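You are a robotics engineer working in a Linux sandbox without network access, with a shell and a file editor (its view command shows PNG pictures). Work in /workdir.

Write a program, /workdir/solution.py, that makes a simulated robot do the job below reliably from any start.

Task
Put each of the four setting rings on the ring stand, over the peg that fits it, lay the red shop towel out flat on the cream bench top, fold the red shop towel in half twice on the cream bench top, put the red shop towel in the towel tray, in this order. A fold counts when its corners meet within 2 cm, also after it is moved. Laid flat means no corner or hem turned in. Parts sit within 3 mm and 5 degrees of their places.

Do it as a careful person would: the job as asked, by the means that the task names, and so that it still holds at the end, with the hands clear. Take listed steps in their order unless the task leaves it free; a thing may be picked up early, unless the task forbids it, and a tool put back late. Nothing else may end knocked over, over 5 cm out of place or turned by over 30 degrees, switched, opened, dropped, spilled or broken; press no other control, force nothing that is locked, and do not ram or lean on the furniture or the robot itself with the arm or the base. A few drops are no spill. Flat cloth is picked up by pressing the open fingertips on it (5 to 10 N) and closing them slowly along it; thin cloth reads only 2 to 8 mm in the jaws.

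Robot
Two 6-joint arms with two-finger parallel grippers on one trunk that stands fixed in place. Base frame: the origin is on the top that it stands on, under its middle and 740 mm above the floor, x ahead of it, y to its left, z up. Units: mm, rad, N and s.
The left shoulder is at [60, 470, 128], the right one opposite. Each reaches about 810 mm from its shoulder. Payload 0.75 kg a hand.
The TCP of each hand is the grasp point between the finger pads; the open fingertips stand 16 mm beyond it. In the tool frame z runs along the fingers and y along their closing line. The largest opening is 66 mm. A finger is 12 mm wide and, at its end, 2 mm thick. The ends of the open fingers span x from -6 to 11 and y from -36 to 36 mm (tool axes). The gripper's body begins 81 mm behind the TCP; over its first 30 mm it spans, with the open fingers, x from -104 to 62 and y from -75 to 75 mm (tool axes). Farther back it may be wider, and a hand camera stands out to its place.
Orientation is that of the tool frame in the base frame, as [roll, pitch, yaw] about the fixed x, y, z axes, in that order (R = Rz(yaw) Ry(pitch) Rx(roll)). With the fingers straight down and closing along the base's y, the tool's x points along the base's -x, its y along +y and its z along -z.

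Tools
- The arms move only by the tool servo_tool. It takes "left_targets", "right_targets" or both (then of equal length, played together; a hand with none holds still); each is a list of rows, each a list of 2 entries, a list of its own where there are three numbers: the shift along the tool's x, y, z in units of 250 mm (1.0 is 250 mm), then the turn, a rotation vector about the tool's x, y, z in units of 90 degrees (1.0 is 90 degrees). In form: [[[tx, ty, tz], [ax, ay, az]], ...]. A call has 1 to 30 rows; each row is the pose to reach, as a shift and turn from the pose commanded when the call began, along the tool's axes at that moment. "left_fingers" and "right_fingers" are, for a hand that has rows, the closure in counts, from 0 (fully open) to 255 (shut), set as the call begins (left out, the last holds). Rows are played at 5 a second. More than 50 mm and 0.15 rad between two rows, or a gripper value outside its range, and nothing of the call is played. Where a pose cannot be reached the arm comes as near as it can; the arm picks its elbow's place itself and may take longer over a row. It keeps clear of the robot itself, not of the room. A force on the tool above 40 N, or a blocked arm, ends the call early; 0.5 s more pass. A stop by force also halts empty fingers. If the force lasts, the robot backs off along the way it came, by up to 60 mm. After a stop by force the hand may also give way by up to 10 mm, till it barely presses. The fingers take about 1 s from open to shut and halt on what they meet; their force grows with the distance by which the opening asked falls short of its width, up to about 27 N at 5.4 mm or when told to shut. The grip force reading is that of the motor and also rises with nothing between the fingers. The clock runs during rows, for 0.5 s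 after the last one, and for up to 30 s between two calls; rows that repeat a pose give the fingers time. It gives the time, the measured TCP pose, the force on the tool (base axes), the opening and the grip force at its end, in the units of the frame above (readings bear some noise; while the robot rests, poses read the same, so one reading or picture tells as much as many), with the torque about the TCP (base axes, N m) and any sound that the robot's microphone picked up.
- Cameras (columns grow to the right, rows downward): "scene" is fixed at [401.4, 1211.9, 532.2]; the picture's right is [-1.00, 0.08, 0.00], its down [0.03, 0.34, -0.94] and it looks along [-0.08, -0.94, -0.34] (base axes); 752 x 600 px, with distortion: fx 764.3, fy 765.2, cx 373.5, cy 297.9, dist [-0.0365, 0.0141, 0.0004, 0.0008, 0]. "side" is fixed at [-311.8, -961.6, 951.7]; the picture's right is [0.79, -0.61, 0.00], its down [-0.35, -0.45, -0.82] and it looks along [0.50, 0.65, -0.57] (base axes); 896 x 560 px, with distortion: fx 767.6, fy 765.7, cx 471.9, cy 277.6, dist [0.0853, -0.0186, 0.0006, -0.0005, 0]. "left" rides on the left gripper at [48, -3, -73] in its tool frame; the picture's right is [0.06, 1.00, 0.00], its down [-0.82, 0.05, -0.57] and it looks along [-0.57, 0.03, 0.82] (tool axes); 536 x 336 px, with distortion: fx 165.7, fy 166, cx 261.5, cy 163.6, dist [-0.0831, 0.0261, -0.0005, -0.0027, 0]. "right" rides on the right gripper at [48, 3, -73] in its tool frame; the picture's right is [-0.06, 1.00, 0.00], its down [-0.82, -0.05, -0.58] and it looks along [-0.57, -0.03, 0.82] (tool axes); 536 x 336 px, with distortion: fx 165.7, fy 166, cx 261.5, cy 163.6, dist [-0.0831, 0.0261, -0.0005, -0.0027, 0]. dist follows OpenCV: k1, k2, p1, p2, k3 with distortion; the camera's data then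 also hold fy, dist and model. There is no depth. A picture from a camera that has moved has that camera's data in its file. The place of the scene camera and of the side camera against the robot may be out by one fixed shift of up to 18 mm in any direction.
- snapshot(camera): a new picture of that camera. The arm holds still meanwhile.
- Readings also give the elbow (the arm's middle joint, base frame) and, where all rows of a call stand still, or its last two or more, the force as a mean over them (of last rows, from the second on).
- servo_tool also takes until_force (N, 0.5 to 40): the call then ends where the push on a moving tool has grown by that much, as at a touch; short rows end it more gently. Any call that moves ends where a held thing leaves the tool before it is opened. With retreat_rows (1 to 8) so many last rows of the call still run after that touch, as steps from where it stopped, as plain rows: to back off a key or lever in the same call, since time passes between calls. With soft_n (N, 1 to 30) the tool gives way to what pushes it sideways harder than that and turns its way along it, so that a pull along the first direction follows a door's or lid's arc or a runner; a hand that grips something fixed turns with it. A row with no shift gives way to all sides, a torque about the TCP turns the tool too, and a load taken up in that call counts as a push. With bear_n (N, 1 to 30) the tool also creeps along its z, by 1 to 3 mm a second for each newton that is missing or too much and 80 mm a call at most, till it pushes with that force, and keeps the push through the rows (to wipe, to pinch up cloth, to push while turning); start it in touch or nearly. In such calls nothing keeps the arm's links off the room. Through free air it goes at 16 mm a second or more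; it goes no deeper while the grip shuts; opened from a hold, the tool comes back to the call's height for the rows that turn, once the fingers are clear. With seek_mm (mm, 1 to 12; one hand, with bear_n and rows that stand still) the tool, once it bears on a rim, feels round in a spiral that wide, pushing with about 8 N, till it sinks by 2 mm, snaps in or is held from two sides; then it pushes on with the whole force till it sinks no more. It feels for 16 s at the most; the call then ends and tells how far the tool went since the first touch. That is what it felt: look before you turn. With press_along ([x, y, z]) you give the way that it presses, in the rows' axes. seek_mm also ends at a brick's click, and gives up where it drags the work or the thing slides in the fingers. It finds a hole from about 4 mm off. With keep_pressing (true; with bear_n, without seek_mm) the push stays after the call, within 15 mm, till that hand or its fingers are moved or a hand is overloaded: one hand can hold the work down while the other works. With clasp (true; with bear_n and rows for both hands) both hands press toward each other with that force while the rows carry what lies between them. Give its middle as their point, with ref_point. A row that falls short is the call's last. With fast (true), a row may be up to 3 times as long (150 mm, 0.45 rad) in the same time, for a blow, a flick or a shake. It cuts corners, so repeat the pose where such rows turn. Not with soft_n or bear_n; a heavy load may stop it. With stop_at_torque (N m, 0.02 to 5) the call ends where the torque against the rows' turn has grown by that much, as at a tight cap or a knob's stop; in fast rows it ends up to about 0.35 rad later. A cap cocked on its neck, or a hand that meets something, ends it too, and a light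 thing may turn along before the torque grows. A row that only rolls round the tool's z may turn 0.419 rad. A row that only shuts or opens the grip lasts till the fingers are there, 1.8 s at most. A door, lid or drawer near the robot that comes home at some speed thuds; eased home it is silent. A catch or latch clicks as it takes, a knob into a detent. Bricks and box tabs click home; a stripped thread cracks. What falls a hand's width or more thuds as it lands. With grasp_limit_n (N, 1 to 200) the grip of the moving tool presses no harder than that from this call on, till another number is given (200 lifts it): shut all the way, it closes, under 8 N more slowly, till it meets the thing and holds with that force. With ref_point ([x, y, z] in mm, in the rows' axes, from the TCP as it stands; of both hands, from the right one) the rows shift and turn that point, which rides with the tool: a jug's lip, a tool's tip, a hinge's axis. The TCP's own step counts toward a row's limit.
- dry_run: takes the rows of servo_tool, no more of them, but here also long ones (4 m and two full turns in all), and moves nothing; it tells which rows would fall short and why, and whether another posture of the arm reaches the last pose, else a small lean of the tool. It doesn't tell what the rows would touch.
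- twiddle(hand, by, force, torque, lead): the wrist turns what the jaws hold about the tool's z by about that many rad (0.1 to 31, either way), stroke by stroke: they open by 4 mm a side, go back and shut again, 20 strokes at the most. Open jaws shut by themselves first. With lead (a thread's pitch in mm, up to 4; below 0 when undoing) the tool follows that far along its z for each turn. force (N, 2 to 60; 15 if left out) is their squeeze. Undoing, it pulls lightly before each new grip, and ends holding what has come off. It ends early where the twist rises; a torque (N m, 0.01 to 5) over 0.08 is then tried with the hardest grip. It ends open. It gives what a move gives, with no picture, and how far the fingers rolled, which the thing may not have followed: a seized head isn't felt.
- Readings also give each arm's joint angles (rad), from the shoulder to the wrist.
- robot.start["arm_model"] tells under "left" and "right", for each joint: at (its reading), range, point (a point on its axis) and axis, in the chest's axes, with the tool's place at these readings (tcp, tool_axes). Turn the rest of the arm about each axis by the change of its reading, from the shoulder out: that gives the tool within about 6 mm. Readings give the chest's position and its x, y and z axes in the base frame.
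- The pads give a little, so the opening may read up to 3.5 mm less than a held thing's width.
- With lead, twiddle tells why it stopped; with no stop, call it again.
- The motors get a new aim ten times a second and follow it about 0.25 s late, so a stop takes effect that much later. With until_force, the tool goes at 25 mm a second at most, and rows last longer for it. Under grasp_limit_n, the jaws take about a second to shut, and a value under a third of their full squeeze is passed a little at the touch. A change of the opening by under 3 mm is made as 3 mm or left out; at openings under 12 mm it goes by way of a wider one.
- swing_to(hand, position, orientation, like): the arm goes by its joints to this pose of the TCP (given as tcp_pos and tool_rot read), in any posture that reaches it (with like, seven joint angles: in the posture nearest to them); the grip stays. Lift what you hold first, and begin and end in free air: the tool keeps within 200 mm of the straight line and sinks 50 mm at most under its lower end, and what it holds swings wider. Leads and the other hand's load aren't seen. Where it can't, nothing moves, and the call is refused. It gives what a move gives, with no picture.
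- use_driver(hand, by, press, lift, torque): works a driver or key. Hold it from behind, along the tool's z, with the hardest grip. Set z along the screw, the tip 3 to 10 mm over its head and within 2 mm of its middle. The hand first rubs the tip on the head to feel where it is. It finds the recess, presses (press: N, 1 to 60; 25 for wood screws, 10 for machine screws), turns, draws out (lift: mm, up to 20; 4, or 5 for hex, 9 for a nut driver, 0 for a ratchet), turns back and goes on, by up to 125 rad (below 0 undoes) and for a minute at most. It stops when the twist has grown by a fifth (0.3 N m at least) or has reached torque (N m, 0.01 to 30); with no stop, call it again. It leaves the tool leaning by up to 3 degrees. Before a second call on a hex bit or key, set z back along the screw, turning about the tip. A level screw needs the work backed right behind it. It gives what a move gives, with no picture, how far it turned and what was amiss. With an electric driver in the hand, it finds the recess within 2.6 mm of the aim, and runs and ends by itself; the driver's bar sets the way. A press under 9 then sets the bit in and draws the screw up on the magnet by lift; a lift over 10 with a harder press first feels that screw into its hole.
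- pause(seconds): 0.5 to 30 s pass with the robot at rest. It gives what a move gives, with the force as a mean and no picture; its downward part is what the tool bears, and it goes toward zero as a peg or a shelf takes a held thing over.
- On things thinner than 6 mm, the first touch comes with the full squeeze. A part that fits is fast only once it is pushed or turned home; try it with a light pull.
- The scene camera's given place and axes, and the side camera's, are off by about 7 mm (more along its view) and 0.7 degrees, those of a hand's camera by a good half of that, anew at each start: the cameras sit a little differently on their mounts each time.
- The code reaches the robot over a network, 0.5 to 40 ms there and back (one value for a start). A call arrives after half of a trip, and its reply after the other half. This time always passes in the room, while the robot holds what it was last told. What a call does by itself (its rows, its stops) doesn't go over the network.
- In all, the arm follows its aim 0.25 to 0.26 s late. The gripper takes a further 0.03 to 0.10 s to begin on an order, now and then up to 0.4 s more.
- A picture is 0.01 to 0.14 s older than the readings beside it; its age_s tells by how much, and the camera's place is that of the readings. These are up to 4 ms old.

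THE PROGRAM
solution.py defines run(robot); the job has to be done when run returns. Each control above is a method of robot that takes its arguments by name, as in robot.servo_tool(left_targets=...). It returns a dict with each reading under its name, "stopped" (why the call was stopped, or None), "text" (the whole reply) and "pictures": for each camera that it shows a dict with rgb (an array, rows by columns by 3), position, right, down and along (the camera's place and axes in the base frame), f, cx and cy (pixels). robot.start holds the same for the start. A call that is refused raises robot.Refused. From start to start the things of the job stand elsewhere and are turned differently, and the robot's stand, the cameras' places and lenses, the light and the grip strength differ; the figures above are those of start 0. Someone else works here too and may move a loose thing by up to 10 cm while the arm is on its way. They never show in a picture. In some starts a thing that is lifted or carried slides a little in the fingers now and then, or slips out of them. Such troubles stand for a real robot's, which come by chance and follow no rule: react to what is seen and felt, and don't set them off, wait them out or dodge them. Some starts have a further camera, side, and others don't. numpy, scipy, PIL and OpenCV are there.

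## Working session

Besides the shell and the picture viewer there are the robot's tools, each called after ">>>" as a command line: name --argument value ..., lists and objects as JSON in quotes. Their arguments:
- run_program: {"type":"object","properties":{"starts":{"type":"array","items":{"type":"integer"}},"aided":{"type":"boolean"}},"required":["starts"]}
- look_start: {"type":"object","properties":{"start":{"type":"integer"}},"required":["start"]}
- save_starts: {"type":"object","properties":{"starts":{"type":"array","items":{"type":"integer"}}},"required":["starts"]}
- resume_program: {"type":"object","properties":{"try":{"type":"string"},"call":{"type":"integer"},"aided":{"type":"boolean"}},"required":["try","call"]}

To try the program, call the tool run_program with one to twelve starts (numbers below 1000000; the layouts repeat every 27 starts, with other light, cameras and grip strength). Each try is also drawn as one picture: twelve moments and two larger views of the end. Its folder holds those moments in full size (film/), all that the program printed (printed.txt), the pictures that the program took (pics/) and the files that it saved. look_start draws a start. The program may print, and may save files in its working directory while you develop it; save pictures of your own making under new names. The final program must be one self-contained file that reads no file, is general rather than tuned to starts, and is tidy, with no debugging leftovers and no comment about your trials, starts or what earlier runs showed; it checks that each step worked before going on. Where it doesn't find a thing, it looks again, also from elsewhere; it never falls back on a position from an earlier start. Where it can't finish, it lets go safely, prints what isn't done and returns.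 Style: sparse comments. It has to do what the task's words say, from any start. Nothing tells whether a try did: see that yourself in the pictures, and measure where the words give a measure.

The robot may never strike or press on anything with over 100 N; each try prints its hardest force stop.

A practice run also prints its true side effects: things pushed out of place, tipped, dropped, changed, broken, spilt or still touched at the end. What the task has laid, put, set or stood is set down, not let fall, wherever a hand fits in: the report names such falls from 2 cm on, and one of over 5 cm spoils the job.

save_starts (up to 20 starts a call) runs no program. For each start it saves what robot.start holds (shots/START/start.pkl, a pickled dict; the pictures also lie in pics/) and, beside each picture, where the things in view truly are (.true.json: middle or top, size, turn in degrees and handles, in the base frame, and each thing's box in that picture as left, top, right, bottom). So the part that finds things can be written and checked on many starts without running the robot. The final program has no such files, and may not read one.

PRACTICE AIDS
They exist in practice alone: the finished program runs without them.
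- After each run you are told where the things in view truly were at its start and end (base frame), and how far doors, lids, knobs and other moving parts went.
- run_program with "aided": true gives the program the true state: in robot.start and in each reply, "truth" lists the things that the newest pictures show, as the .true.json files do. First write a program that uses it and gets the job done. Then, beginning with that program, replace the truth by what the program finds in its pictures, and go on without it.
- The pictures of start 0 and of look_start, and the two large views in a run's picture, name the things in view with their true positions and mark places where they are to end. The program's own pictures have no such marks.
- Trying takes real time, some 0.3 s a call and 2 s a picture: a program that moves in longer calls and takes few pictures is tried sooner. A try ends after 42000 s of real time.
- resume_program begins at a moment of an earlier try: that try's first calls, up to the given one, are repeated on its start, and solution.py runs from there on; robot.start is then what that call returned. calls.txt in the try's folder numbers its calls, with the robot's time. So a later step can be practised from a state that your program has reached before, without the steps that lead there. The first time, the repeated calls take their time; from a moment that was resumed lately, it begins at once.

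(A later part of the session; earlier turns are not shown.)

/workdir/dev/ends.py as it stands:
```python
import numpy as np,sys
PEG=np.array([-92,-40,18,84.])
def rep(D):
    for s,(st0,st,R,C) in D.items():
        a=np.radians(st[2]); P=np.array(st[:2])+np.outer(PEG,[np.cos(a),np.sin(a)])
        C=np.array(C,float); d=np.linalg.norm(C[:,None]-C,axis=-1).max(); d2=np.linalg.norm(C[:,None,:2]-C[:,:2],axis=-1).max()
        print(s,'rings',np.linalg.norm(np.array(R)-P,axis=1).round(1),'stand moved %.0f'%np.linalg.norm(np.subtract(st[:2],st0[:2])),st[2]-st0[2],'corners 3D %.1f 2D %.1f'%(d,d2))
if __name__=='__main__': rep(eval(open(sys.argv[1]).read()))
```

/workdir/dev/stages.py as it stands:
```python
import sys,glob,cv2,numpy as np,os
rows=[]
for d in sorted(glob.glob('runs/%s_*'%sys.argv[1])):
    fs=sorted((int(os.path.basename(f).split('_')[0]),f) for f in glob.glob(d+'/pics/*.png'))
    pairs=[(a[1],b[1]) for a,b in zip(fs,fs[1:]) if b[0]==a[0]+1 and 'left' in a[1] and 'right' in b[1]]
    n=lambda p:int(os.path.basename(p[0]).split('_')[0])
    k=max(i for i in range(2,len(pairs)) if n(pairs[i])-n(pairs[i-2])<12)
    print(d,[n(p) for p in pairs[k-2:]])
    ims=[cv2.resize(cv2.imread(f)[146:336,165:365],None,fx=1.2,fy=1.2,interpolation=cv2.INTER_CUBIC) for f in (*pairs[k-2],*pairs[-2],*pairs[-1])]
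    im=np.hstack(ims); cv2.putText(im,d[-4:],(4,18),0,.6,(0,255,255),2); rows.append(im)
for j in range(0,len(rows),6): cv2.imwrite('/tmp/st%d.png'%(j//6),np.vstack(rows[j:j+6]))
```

>>> run_program --starts '[1006,1007,1008,1009,1010,1011,1012,1019,1020,1021,1022,1023]'

```text
start 1006: the program ran to its end; ended at 1160 s after 656 calls; force stops 0; side effects: none; picture: runs/169_start1006/film.png
truly, at the start (base frame, mm): ring stand middle [527.0, 318.0, 21.0], turned 86.0 degrees; tiny setting ring middle [417.0, 4.0, 8.0], turned 16.0 degrees; small setting ring middle [631.0, -111.0, 8.0], turned 122.0 degrees; middle setting ring middle [618.0, -465.0, 8.0], turned -24.0 degrees; large setting ring middle [552.0, -157.0, 8.0], turned 102.0 degrees; red shop towel middle [273.0, 329.0, 19.0], its own corners [[255.0, 321.0, 1.0], [223.0, 259.0, 10.0], [207.0, 273.0, 7.0], [371.0, 427.0, 4.0]], 22% lying open; cream bench top top [335.0, 30.0, 0.0], turned -90.0 degrees; towel tray top [320.0, -320.0, 4.0], turned -90.0 degrees; towel tray middle [320.0, -320.0, 15.0], turned -90.0 degrees
truly, at the end (base frame, mm): ring stand middle [531.0, 315.0, 21.0], turned 76.0 degrees; tiny setting ring middle [509.0, 226.0, 28.0], turned -15.0 degrees; small setting ring middle [521.0, 276.0, 28.0], turned 114.0 degrees; middle setting ring middle [535.0, 332.0, 28.0], turned 39.0 degrees; large setting ring middle [551.0, 396.0, 28.0], turned 115.0 degrees; red shop towel middle [319.0, -327.0, 8.0], its own corners [[246.0, -249.0, 6.0], [247.0, -248.0, 8.0], [244.0, -252.0, 10.0], [247.0, -257.0, 5.0]], 26% lying open; cream bench top top [335.0, 30.0, 0.0], turned -90.0 degrees; towel tray top [320.0, -320.0, 4.0], turned -90.0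 degrees; towel tray middle [320.0, -320.0, 15.0], turned -90.0 degrees
Done.

start 1007: the program ran to its end; ended at 699 s after 446 calls; force stops 0; side effects: none; picture: runs/169_start1007/film.png
truly, at the start (base frame, mm): ring stand middle [382.0, 253.0, 21.0], turned -151.0 degrees; tiny setting ring middle [386.0, 92.0, 8.0], turned -64.0 degrees; small setting ring middle [516.0, -115.0, 8.0], turned 130.0 degrees; middle setting ring middle [606.0, -106.0, 8.0], turned -152.0 degrees; large setting ring middle [476.0, -310.0, 8.0], turned -149.0 degrees; red shop towel middle [272.0, 496.0, 17.0], its own corners [[258.0, 473.0, 1.0], [224.0, 427.0, 17.0], [219.0, 413.0, 21.0], [330.0, 612.0, 1.0]], 23% lying open; cream bench top top [285.0, 80.0, 0.0], turned -90.0 degrees; towel tray top [270.0, -270.0, 4.0], turned -90.0 degrees; towel tray middle [270.0, -270.0, 15.0], turned -90.0 degrees
truly, at the end (base frame, mm): ring stand middle [388.0, 260.0, 21.0], turned -146.0 degrees; tiny setting ring middle [464.0, 312.0, 28.0], turned -13.0 degrees; small setting ring middle [421.0, 282.0, 28.0], turned -122.0 degrees; middle setting ring middle [373.0, 249.0, 28.0], turned -66.0 degrees; large setting ring middle [318.0, 212.0, 28.0], turned -29.0 degrees; red shop towel middle [269.0, -276.0, 8.0], its own corners [[199.0, -198.0, 12.0], [200.0, -201.0, 5.0], [198.0, -197.0, 8.0], [199.0, -195.0, 10.0]], 26% lying open; cream bench top top [285.0, 80.0, 0.0], turned -90.0 degrees; towel tray top [270.0, -270.0, 4.0], turned -90.0 degrees; towel tray middle [270.0, -270.0, 15.0], turned -90.0 degrees
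Done.

start 1008: the program ran to its end; ended at 1676 s after 989 calls; force stops 0; side effects: none; picture: runs/169_start1008/film.png
truly, at the start (base frame, mm): ring stand middle [608.0, 155.0, 21.0], turned 114.0 degrees; tiny setting ring middle [588.0, -255.0, 8.0], turned 43.0 degrees; small setting ring middle [675.0, -354.0, 8.0], turned -114.0 degrees; middle setting ring middle [523.0, -487.0, 8.0], turned 120.0 degrees; large setting ring middle [344.0, -44.0, 8.0], turned 178.0 degrees; red shop towel middle [306.0, 323.0, 17.0], its own corners [[290.0, 316.0, 1.0], [248.0, 265.0, 19.0], [254.0, 259.0, 17.0], [340.0, 444.0, 1.0]], 25% lying open; cream bench top top [335.0, -70.0, 0.0], turned -90.0 degrees; towel tray top [320.0, -420.0, 4.0], turned -90.0 degrees; towel tray middle [320.0, -420.0, 15.0], turned -90.0 degrees
truly, at the end (base frame, mm): ring stand middle [616.0, 149.0, 21.0], turned 114.0 degrees; tiny setting ring middle [653.0, 66.0, 28.0], turned 120.0 degrees; small setting ring middle [632.0, 113.0, 28.0], turned -58.0 degrees; middle setting ring middle [608.0, 166.0, 28.0], turned -157.0 degrees; large setting ring middle [581.0, 226.0, 28.0], turned -170.0 degrees; red shop towel middle [319.0, -423.0, 8.0], its own corners [[248.0, -346.0, 6.0], [246.0, -345.0, 8.0], [238.0, -349.0, 10.0], [249.0, -352.0, 5.0]], 27% lying open; cream bench top top [335.0, -70.0, 0.0], turned -90.0 degrees; towel tray top [320.0, -420.0, 4.0], turned -90.0 degrees; towel tray middle [320.0, -420.0, 15.0], turned -90.0 degrees
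Done.

start 1009: the program ran to its end; ended at 1735 s after 1028 calls; force stops 0; side effects: none; picture: runs/169_start1009/film.png
truly, at the start (base frame, mm): ring stand middle [523.0, 306.0, 21.0], turned 7.0 degrees; tiny setting ring middle [628.0, -235.0, 8.0], turned -108.0 degrees; small setting ring middle [564.0, -315.0, 8.0], turned 28.0 degrees; middle setting ring middle [498.0, -215.0, 8.0], turned 88.0 degrees; large setting ring middle [581.0, -113.0, 8.0], turned 62.0 degrees; red shop towel middle [303.0, 429.0, 20.0], its own corners [[286.0, 424.0, 1.0], [237.0, 378.0, 16.0], [253.0, 390.0, 19.0], [338.0, 532.0, 1.0]], 22% lying open; cream bench top top [335.0, 30.0, 0.0], turned -90.0 degrees; towel tray top [320.0, -320.0, 4.0], turned -90.0 degrees; towel tray middle [320.0, -320.0, 15.0], turned -90.0 degrees
truly, at the end (base frame, mm): ring stand middle [527.0, 305.0, 21.0], turned 7.0 degrees; tiny setting ring middle [435.0, 293.0, 28.0], turned -38.0 degrees; small setting ring middle [487.0, 300.0, 28.0], turned 132.0 degrees; middle setting ring middle [544.0, 307.0, 28.0], turned 170.0 degrees; large setting ring middle [610.0, 315.0, 28.0], turned 7.0 degrees; red shop towel middle [321.0, -323.0, 8.0], its own corners [[250.0, -243.0, 15.0], [255.0, -247.0, 5.0], [253.0, -243.0, 10.0], [254.0, -242.0, 14.0]], 26% lying open; cream bench top top [335.0, 30.0, 0.0], turned -90.0 degrees; towel tray top [320.0, -320.0, 4.0], turned -90.0 degrees; towel tray middle [320.0, -320.0, 15.0], turned -90.0 degrees
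Done.

start 1010: the program ran to its end; ended at 1510 s after 936 calls; force stops 0; side effects: none; picture: runs/169_start1010/film.png
truly, at the start (base frame, mm): ring stand middle [435.0, 294.0, 21.0], turned 91.0 degrees; tiny setting ring middle [529.0, -393.0, 8.0], turned -160.0 degrees; small setting ring middle [442.0, -352.0, 8.0], turned 17.0 degrees; middle setting ring middle [365.0, -67.0, 8.0], turned -164.0 degrees; large setting ring middle [598.0, 82.0, 8.0], turned 142.0 degrees; red shop towel middle [303.0, 444.0, 16.0], its own corners [[279.0, 436.0, 1.0], [238.0, 390.0, 17.0], [258.0, 380.0, 14.0], [366.0, 529.0, 1.0]], 28% lying open; cream bench top top [285.0, 80.0, 0.0], turned -90.0 degrees; towel tray top [270.0, -270.0, 4.0], turned -90.0 degrees; towel tray middle [270.0, -270.0, 15.0], turned -90.0 degrees
truly, at the end (base frame, mm): ring stand middle [436.0, 301.0, 21.0], turned 90.0 degrees; tiny setting ring middle [435.0, 209.0, 28.0], turned -98.0 degrees; small setting ring middle [436.0, 261.0, 28.0], turned 70.0 degrees; middle setting ring middle [436.0, 319.0, 28.0], turned -167.0 degrees; large setting ring middle [437.0, 385.0, 28.0], turned -98.0 degrees; red shop towel middle [268.0, -275.0, 8.0], its own corners [[194.0, -198.0, 9.0], [202.0, -197.0, 9.0], [193.0, -203.0, 7.0], [196.0, -200.0, 21.0]], 26% lying open; cream bench top top [285.0, 80.0, 0.0], turned -90.0 degrees; towel tray top [270.0, -270.0, 4.0], turned -90.0 degrees; towel tray middle [270.0, -270.0, 15.0], turned -90.0 degrees
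Done.

start 1011: the program ran to its end; ended at 1490 s after 843 calls; force stops 0; side effects: none; picture: runs/169_start1011/film.png
truly, at the start (base frame, mm): ring stand middle [356.0, 209.0, 21.0], turned 67.0 degrees; tiny setting ring middle [425.0, -413.0, 8.0], turned 143.0 degrees; small setting ring middle [492.0, -37.0, 8.0], turned -123.0 degrees; middle setting ring middle [448.0, -207.0, 8.0], turned 24.0 degrees; large setting ring middle [394.0, -54.0, 8.0], turned -136.0 degrees; red shop towel middle [308.0, 477.0, 17.0], its own corners [[281.0, 460.0, 1.0], [249.0, 410.0, 25.0], [272.0, 445.0, 25.0], [355.0, 577.0, 1.0]], 26% lying open; cream bench top top [285.0, 80.0, 0.0], turned -90.0 degrees; towel tray top [270.0, -270.0, 4.0], turned -90.0 degrees; towel tray middle [270.0, -270.0, 15.0], turned -90.0 degrees
truly, at the end (base frame, mm): ring stand middle [362.0, 211.0, 21.0], turned 67.0 degrees; tiny setting ring middle [327.0, 126.0, 28.0], turned -158.0 degrees; small setting ring middle [347.0, 175.0, 28.0], turned -135.0 degrees; middle setting ring middle [369.0, 227.0, 28.0], turned 76.0 degrees; large setting ring middle [395.0, 289.0, 28.0], turned -165.0 degrees; red shop towel middle [267.0, -269.0, 10.0], its own corners [[197.0, -190.0, 7.0], [193.0, -199.0, 5.0], [190.0, -201.0, 9.0], [194.0, -191.0, 9.0]], 26% lying open; cream bench top top [285.0, 80.0, 0.0], turned -90.0 degrees; towel tray top [270.0, -270.0, 4.0], turned -90.0 degrees; towel tray middle [270.0, -270.0, 15.0], turned -90.0 degrees
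Done.

start 1012: the program ran to its end; ended at 779 s after 481 calls; force stops 0; side effects: none; picture: runs/169_start1012/film.png
truly, at the start (base frame, mm): ring stand middle [579.0, 304.0, 21.0], turned -146.0 degrees; tiny setting ring middle [404.0, -546.0, 8.0], turned -106.0 degrees; small setting ring middle [540.0, -369.0, 8.0], turned -37.0 degrees; middle setting ring middle [526.0, -223.0, 8.0], turned -151.0 degrees; large setting ring middle [652.0, -296.0, 8.0], turned -109.0 degrees; red shop towel middle [265.0, 337.0, 17.0], its own corners [[238.0, 333.0, 1.0], [201.0, 272.0, 7.0], [188.0, 291.0, 29.0], [381.0, 425.0, 1.0]], 24% lying open; cream bench top top [335.0, 30.0, 0.0], turned -90.0 degrees; towel tray top [320.0, -320.0, 4.0], turned -90.0 degrees; towel tray middle [320.0, -320.0, 15.0], turned -90.0 degrees
truly, at the end (base frame, mm): ring stand middle [581.0, 314.0, 21.0], turned -143.0 degrees; tiny setting ring middle [655.0, 370.0, 28.0], turned 57.0 degrees; small setting ring middle [613.0, 338.0, 28.0], turned -38.0 degrees; middle setting ring middle [567.0, 303.0, 28.0], turned -49.0 degrees; large setting ring middle [514.0, 263.0, 28.0], turned -27.0 degrees; red shop towel middle [320.0, -331.0, 8.0], its own corners [[245.0, -262.0, 5.0], [250.0, -254.0, 5.0], [244.0, -254.0, 6.0], [247.0, -254.0, 11.0]], 27% lying open; cream bench top top [335.0, 30.0, 0.0], turned -90.0 degrees; towel tray top [320.0, -320.0, 4.0], turned -90.0 degrees; towel tray middle [320.0, -320.0, 15.0], turned -90.0 degrees
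Done.

start 1019: the program ran to its end; ended at 1319 s after 734 calls; force stops 0; side effects: none; picture: runs/169_start1019/film.png
truly, at the start (base frame, mm): ring stand middle [503.0, 234.0, 21.0], turned -163.0 degrees; tiny setting ring middle [499.0, -49.0, 8.0], turned -135.0 degrees; small setting ring middle [593.0, -524.0, 8.0], turned 49.0 degrees; middle setting ring middle [654.0, -288.0, 8.0], turned 2.0 degrees; large setting ring middle [409.0, -54.0, 8.0], turned 29.0 degrees; red shop towel middle [304.0, 338.0, 19.0], its own corners [[285.0, 335.0, 1.0], [226.0, 296.0, 17.0], [253.0, 272.0, 10.0], [363.0, 387.0, 2.0]], 23% lying open; cream bench top top [335.0, 30.0, 0.0], turned -90.0 degrees; towel tray top [320.0, -320.0, 4.0], turned -90.0 degrees; towel tray middle [320.0, -320.0, 15.0], turned -90.0 degrees
truly, at the end (base frame, mm): ring stand middle [508.0, 238.0, 21.0], turned -163.0 degrees; tiny setting ring middle [596.0, 264.0, 28.0], turned 173.0 degrees; small setting ring middle [546.0, 249.0, 28.0], turned 168.0 degrees; middle setting ring middle [490.0, 232.0, 28.0], turned 52.0 degrees; large setting ring middle [427.0, 213.0, 28.0], turned 97.0 degrees; red shop towel middle [318.0, -329.0, 8.0], its own corners [[242.0, -255.0, 12.0], [246.0, -253.0, 11.0], [239.0, -256.0, 6.0], [244.0, -261.0, 5.0]], 27% lying open; cream bench top top [335.0, 30.0, 0.0], turned -90.0 degrees; towel tray top [320.0, -320.0, 4.0], turned -90.0 degrees; towel tray middle [320.0, -320.0, 15.0], turned -90.0 degrees
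Done.

start 1020: the program ran to its end; ended at 829 s after 507 calls; force stops 0; side effects: none; picture: runs/169_start1020/film.png
truly, at the start (base frame, mm): ring stand middle [521.0, 284.0, 21.0], turned -60.0 degrees; tiny setting ring middle [607.0, 20.0, 8.0], turned -121.0 degrees; small setting ring middle [561.0, -173.0, 8.0], turned 176.0 degrees; middle setting ring middle [539.0, -287.0, 8.0], turned 64.0 degrees; large setting ring middle [554.0, -81.0, 8.0], turned -105.0 degrees; red shop towel middle [285.0, 348.0, 17.0], its own corners [[265.0, 345.0, 1.0], [212.0, 300.0, 18.0], [229.0, 296.0, 18.0], [356.0, 419.0, 1.0]], 26% lying open; cream bench top top [335.0, 30.0, 0.0], turned -90.0 degrees; towel tray top [320.0, -320.0, 4.0], turned -90.0 degrees; towel tray middle [320.0, -320.0, 15.0], turned -90.0 degrees
truly, at the end (base frame, mm): ring stand middle [523.0, 284.0, 21.0], turned -50.0 degrees; tiny setting ring middle [463.0, 355.0, 28.0], turned -53.0 degrees; small setting ring middle [497.0, 315.0, 28.0], turned -113.0 degrees; middle setting ring middle [534.0, 271.0, 28.0], turned 122.0 degrees; large setting ring middle [577.0, 220.0, 28.0], turned 77.0 degrees; red shop towel middle [317.0, -330.0, 8.0], its own corners [[242.0, -254.0, 9.0], [246.0, -253.0, 6.0], [245.0, -259.0, 5.0], [244.0, -259.0, 16.0]], 27% lying open; cream bench top top [335.0, 30.0, 0.0], turned -90.0 degrees; towel tray top [320.0, -320.0, 4.0], turned -90.0 degrees; towel tray middle [320.0, -320.0, 15.0], turned -90.0 degrees
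Done.

start 1021: the program ran to its end; ended at 591 s after 372 calls; force stops 0; side effects: none; picture: runs/169_start1021/film.png
truly, at the start (base frame, mm): ring stand middle [526.0, 300.0, 21.0], turned -2.0 degrees; tiny setting ring middle [491.0, -150.0, 8.0], turned 160.0 degrees; small setting ring middle [490.0, 10.0, 8.0], turned 19.0 degrees; middle setting ring middle [600.0, -405.0, 8.0], turned 69.0 degrees; large setting ring middle [342.0, -21.0, 8.0], turned -117.0 degrees; red shop towel middle [278.0, 352.0, 21.0], its own corners [[262.0, 347.0, 1.0], [256.0, 238.0, 1.0], [205.0, 307.0, 15.0], [350.0, 415.0, 1.0]], 22% lying open; cream bench top top [335.0, 30.0, 0.0], turned -90.0 degrees; towel tray top [320.0, -320.0, 4.0], turned -90.0 degrees; towel tray middle [320.0, -320.0, 15.0], turned -90.0 degrees
truly, at the end (base frame, mm): ring stand middle [527.0, 301.0, 21.0], turned -3.0 degrees; tiny setting ring middle [435.0, 305.0, 28.0], turned -115.0 degrees; small setting ring middle [488.0, 302.0, 28.0], turned 63.0 degrees; middle setting ring middle [545.0, 300.0, 28.0], turned -176.0 degrees; large setting ring middle [611.0, 297.0, 28.0], turned -74.0 degrees; red shop towel middle [322.0, -326.0, 8.0], its own corners [[256.0, -248.0, 18.0], [253.0, -252.0, 5.0], [248.0, -247.0, 8.0], [256.0, -247.0, 14.0]], 26% lying open; cream bench top top [335.0, 30.0, 0.0], turned -90.0 degrees; towel tray top [320.0, -320.0, 4.0], turned -90.0 degrees; towel tray middle [320.0, -320.0, 15.0], turned -90.0 degrees
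Done.

start 1022: the program ran to its end; ended at 756 s after 488 calls; force stops 0; side effects: none; picture: runs/169_start1022/film.png
truly, at the start (base frame, mm): ring stand middle [454.0, 226.0, 21.0], turned -171.0 degrees; tiny setting ring middle [264.0, 53.0, 8.0], turned 59.0 degrees; small setting ring middle [599.0, -303.0, 8.0], turned -109.0 degrees; middle setting ring middle [489.0, -220.0, 8.0], turned -102.0 degrees; large setting ring middle [391.0, 38.0, 8.0], turned -53.0 degrees; red shop towel middle [265.0, 500.0, 18.0], its own corners [[247.0, 488.0, 1.0], [215.0, 438.0, 16.0], [223.0, 410.0, 2.0], [342.0, 608.0, 1.0]], 25% lying open; cream bench top top [285.0, 80.0, 0.0], turned -90.0 degrees; towel tray top [270.0, -270.0, 4.0], turned -90.0 degrees; towel tray middle [270.0, -270.0, 15.0], turned -90.0 degrees
truly, at the end (base frame, mm): ring stand middle [455.0, 232.0, 21.0], turned 178.0 degrees; tiny setting ring middle [547.0, 229.0, 28.0], turned 78.0 degrees; small setting ring middle [495.0, 230.0, 28.0], turned -86.0 degrees; middle setting ring middle [437.0, 232.0, 28.0], turned 2.0 degrees; large setting ring middle [371.0, 235.0, 28.0], turned -43.0 degrees; red shop towel middle [270.0, -273.0, 8.0], its own corners [[196.0, -195.0, 16.0], [204.0, -199.0, 5.0], [199.0, -193.0, 7.0], [200.0, -193.0, 11.0]], 27% lying open; cream bench top top [285.0, 80.0, 0.0], turned -90.0 degrees; towel tray top [270.0, -270.0, 4.0], turned -90.0 degrees; towel tray middle [270.0, -270.0, 15.0], turned -90.0 degrees
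Done.

start 1023: the program ran to its end; ended at 1704 s after 1020 calls; force stops 0; side effects: none; picture: runs/169_start1023/film.png
truly, at the start (base frame, mm): ring stand middle [471.0, 246.0, 21.0], turned 10.0 degrees; tiny setting ring middle [418.0, -155.0, 8.0], turned -135.0 degrees; small setting ring middle [656.0, -105.0, 8.0], turned 107.0 degrees; middle setting ring middle [534.0, -290.0, 8.0], turned -33.0 degrees; large setting ring middle [422.0, 46.0, 8.0], turned -99.0 degrees; red shop towel middle [343.0, 358.0, 15.0], its own corners [[314.0, 357.0, 1.0], [281.0, 300.0, 24.0], [309.0, 297.0, 8.0], [411.0, 414.0, 1.0]], 30% lying open; cream bench top top [335.0, 30.0, 0.0], turned -90.0 degrees; towel tray top [320.0, -320.0, 4.0], turned -90.0 degrees; towel tray middle [320.0, -320.0, 15.0], turned -90.0 degrees
truly, at the end (base frame, mm): ring stand middle [479.0, 247.0, 21.0], turned 13.0 degrees; tiny setting ring middle [389.0, 227.0, 28.0], turned -117.0 degrees; small setting ring middle [440.0, 239.0, 28.0], turned 179.0 degrees; middle setting ring middle [496.0, 251.0, 28.0], turned 69.0 degrees; large setting ring middle [560.0, 266.0, 28.0], turned -68.0 degrees; red shop towel middle [319.0, -327.0, 9.0], its own corners [[245.0, -249.0, 8.0], [256.0, -245.0, 12.0], [245.0, -259.0, 5.0], [248.0, -254.0, 18.0]], 26% lying open; cream bench top top [335.0, 30.0, 0.0], turned -90.0 degrees; towel tray top [320.0, -320.0, 4.0], turned -90.0 degrees; towel tray middle [320.0, -320.0, 15.0], turned -90.0 degrees
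Done.
```

```bash
cd /workdir && cp solution.py final169.py.txt && cp -r src src_bak169 && cat > /tmp/e169.txt <<'E'
{1006:((527,318,86),(531,315,76),[(509,226),(521,276),(535,332),(551,396)],[[246,-249,6],[247,-248,8],[244,-252,10],[247,-257,5]]),
1007:((382,253,-151),(388,260,-146),[(464,312),(421,282),(373,249),(318,212)],[[199,-198,12],[200,-201,5],[198,-197,8],[199,-195,10]]),
1008:((608,155,114),(616,149,114),[(653,66),(632,113),(608,166),(581,226)],[[248,-346,6],[246,-345,8],[238,-349,10],[249,-352,5]]),
1009:((523,306,7),(527,305,7),[(435,293),(487,300),(544,307),(610,315)],[[250,-243,15],[255,-247,5],[253,-243,10],[254,-242,14]]),
1010:((435,294,91),(436,301,90),[(435,209),(436,261),(436,319),(437,385)],[[194,-198,9],[202,-197,9],[193,-203,7],[196,-200,21]]),
1011:((356,209,67),(362,211,67),[(327,126),(347,175),(369,227),(395,289)],[[197,-190,7],[193,-199,5],[190,-201,9],[194,-191,9]]),
1012:((579,304,-146),(581,314,-143),[(655,370),(613,338),(567,303),(514,263)],[[245,-262,5],[250,-254,5],[244,-254,6],[247,-254,11]]),
1019:((503,234,-163),(508,238,-163),[(596,264),(546,249),(490,232),(427,213)],[[242,-255,12],[246,-253,11],[239,-256,6],[244,-261,5]]),
1020:((521,284,-60),(523,284,-50),[(463,355),(497,315),(534,271),(577,220)],[[242,-254,9],[246,-253,6],[245,-259,5],[244,-259,16]]),
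1021:((526,300,-2),(527,301,-3),[(435,305),(488,302),(545,300),(611,297)],[[256,-248,18],[253,-252,5],[248,-247,8],[256,-247,14]]),
1022:((454,226,-171),(455,232,-182),[(547,229),(495,230),(437,232),(371,235)],[[196,-195,16],[204,-199,5],[199,-193,7],[200,-193,11]]),
1023:((471,246,10),(479,247,13),[(389,227),(440,239),(496,251),(560,266)],[[245,-249,8],[256,-245,12],[245,-259,5],[248,-254,18]])}
E
python3 dev/ends.py /tmp/e169.txt; python3 dev/stages.py 169; for d in runs/169_*; do echo $d: $(cat $d/printed.txt | tr '\n' '|'); done
```

```text
1006 rings [0.4 0.4 0.6 0.6] stand moved 5 -10 corners 3D 9.5 2D 9.0
1007 rings [0.6 0.4 0.9 1.1] stand moved 9 5 corners 3D 7.9 2D 6.1
1008 rings [1.1 0.6 0.9 0.9] stand moved 10 0 corners 3D 12.4 2D 11.4
1009 rings [1.  0.3 0.9 0.4] stand moved 4 0 corners 3D 11.9 2D 6.4
1010 rings [1. 0. 0. 1.] stand moved 7 -1 corners 3D 14.6 2D 10.8
1011 rings [1.  1.  0.6 0.7] stand moved 6 0 corners 3D 13.2 2D 13.0
1012 rings [0.8 0.1 0.4 0.5] stand moved 10 3 corners 3D 10.2 2D 9.4
1019 rings [0.9 0.7 1.1 0.8] stand moved 6 0 corners 3D 10.2 2D 8.2
1020 rings [1.  0.5 1.  0.3] stand moved 2 10 corners 3D 11.8 2D 6.3
1021 rings [0.8 1.4 0.1 0.4] stand moved 1 -1 corners 3D 13.9 2D 8.1
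1022 rings [0.2 0.6 0.6 0.1] stand moved 6 -11 corners 3D 14.2 2D 8.9
1023 rings [0.8 1.  0.5 0.9] stand moved 8 3 corners 3D 19.1 2D 17.8
runs/169_start1006 [613, 616, 619, 637, 660]
runs/169_start1007 [414, 417, 420, 439, 463]
runs/169_start1008 [984, 987, 990, 1008, 1030]
runs/169_start1009 [963, 966, 969, 988, 1010]
runs/169_start1010 [921, 924, 927, 945, 968]
runs/169_start1011 [827, 830, 833, 852, 874]
runs/169_start1012 [438, 441, 444, 459, 478, 501]
runs/169_start1019 [716, 719, 722, 741, 763]
runs/169_start1020 [479, 482, 485, 504, 527]
runs/169_start1021 [347, 350, 353, 373, 396]
runs/169_start1022 [412, 416, 419, 438, 461]
runs/169_start1023 [876, 879, 882, 900, 923]
runs/169_start1006: Done.|
runs/169_start1007: Done.|
runs/169_start1008: Done.|
runs/169_start1009: Done.|
runs/169_start1010: Done.|
runs/169_start1011: Done.|
runs/169_start1012: Done.|
runs/169_start1019: Done.|
runs/169_start1020: Done.|
runs/169_start1021: Done.|
runs/169_start1022: Done.|
runs/169_start1023: Done.|
```

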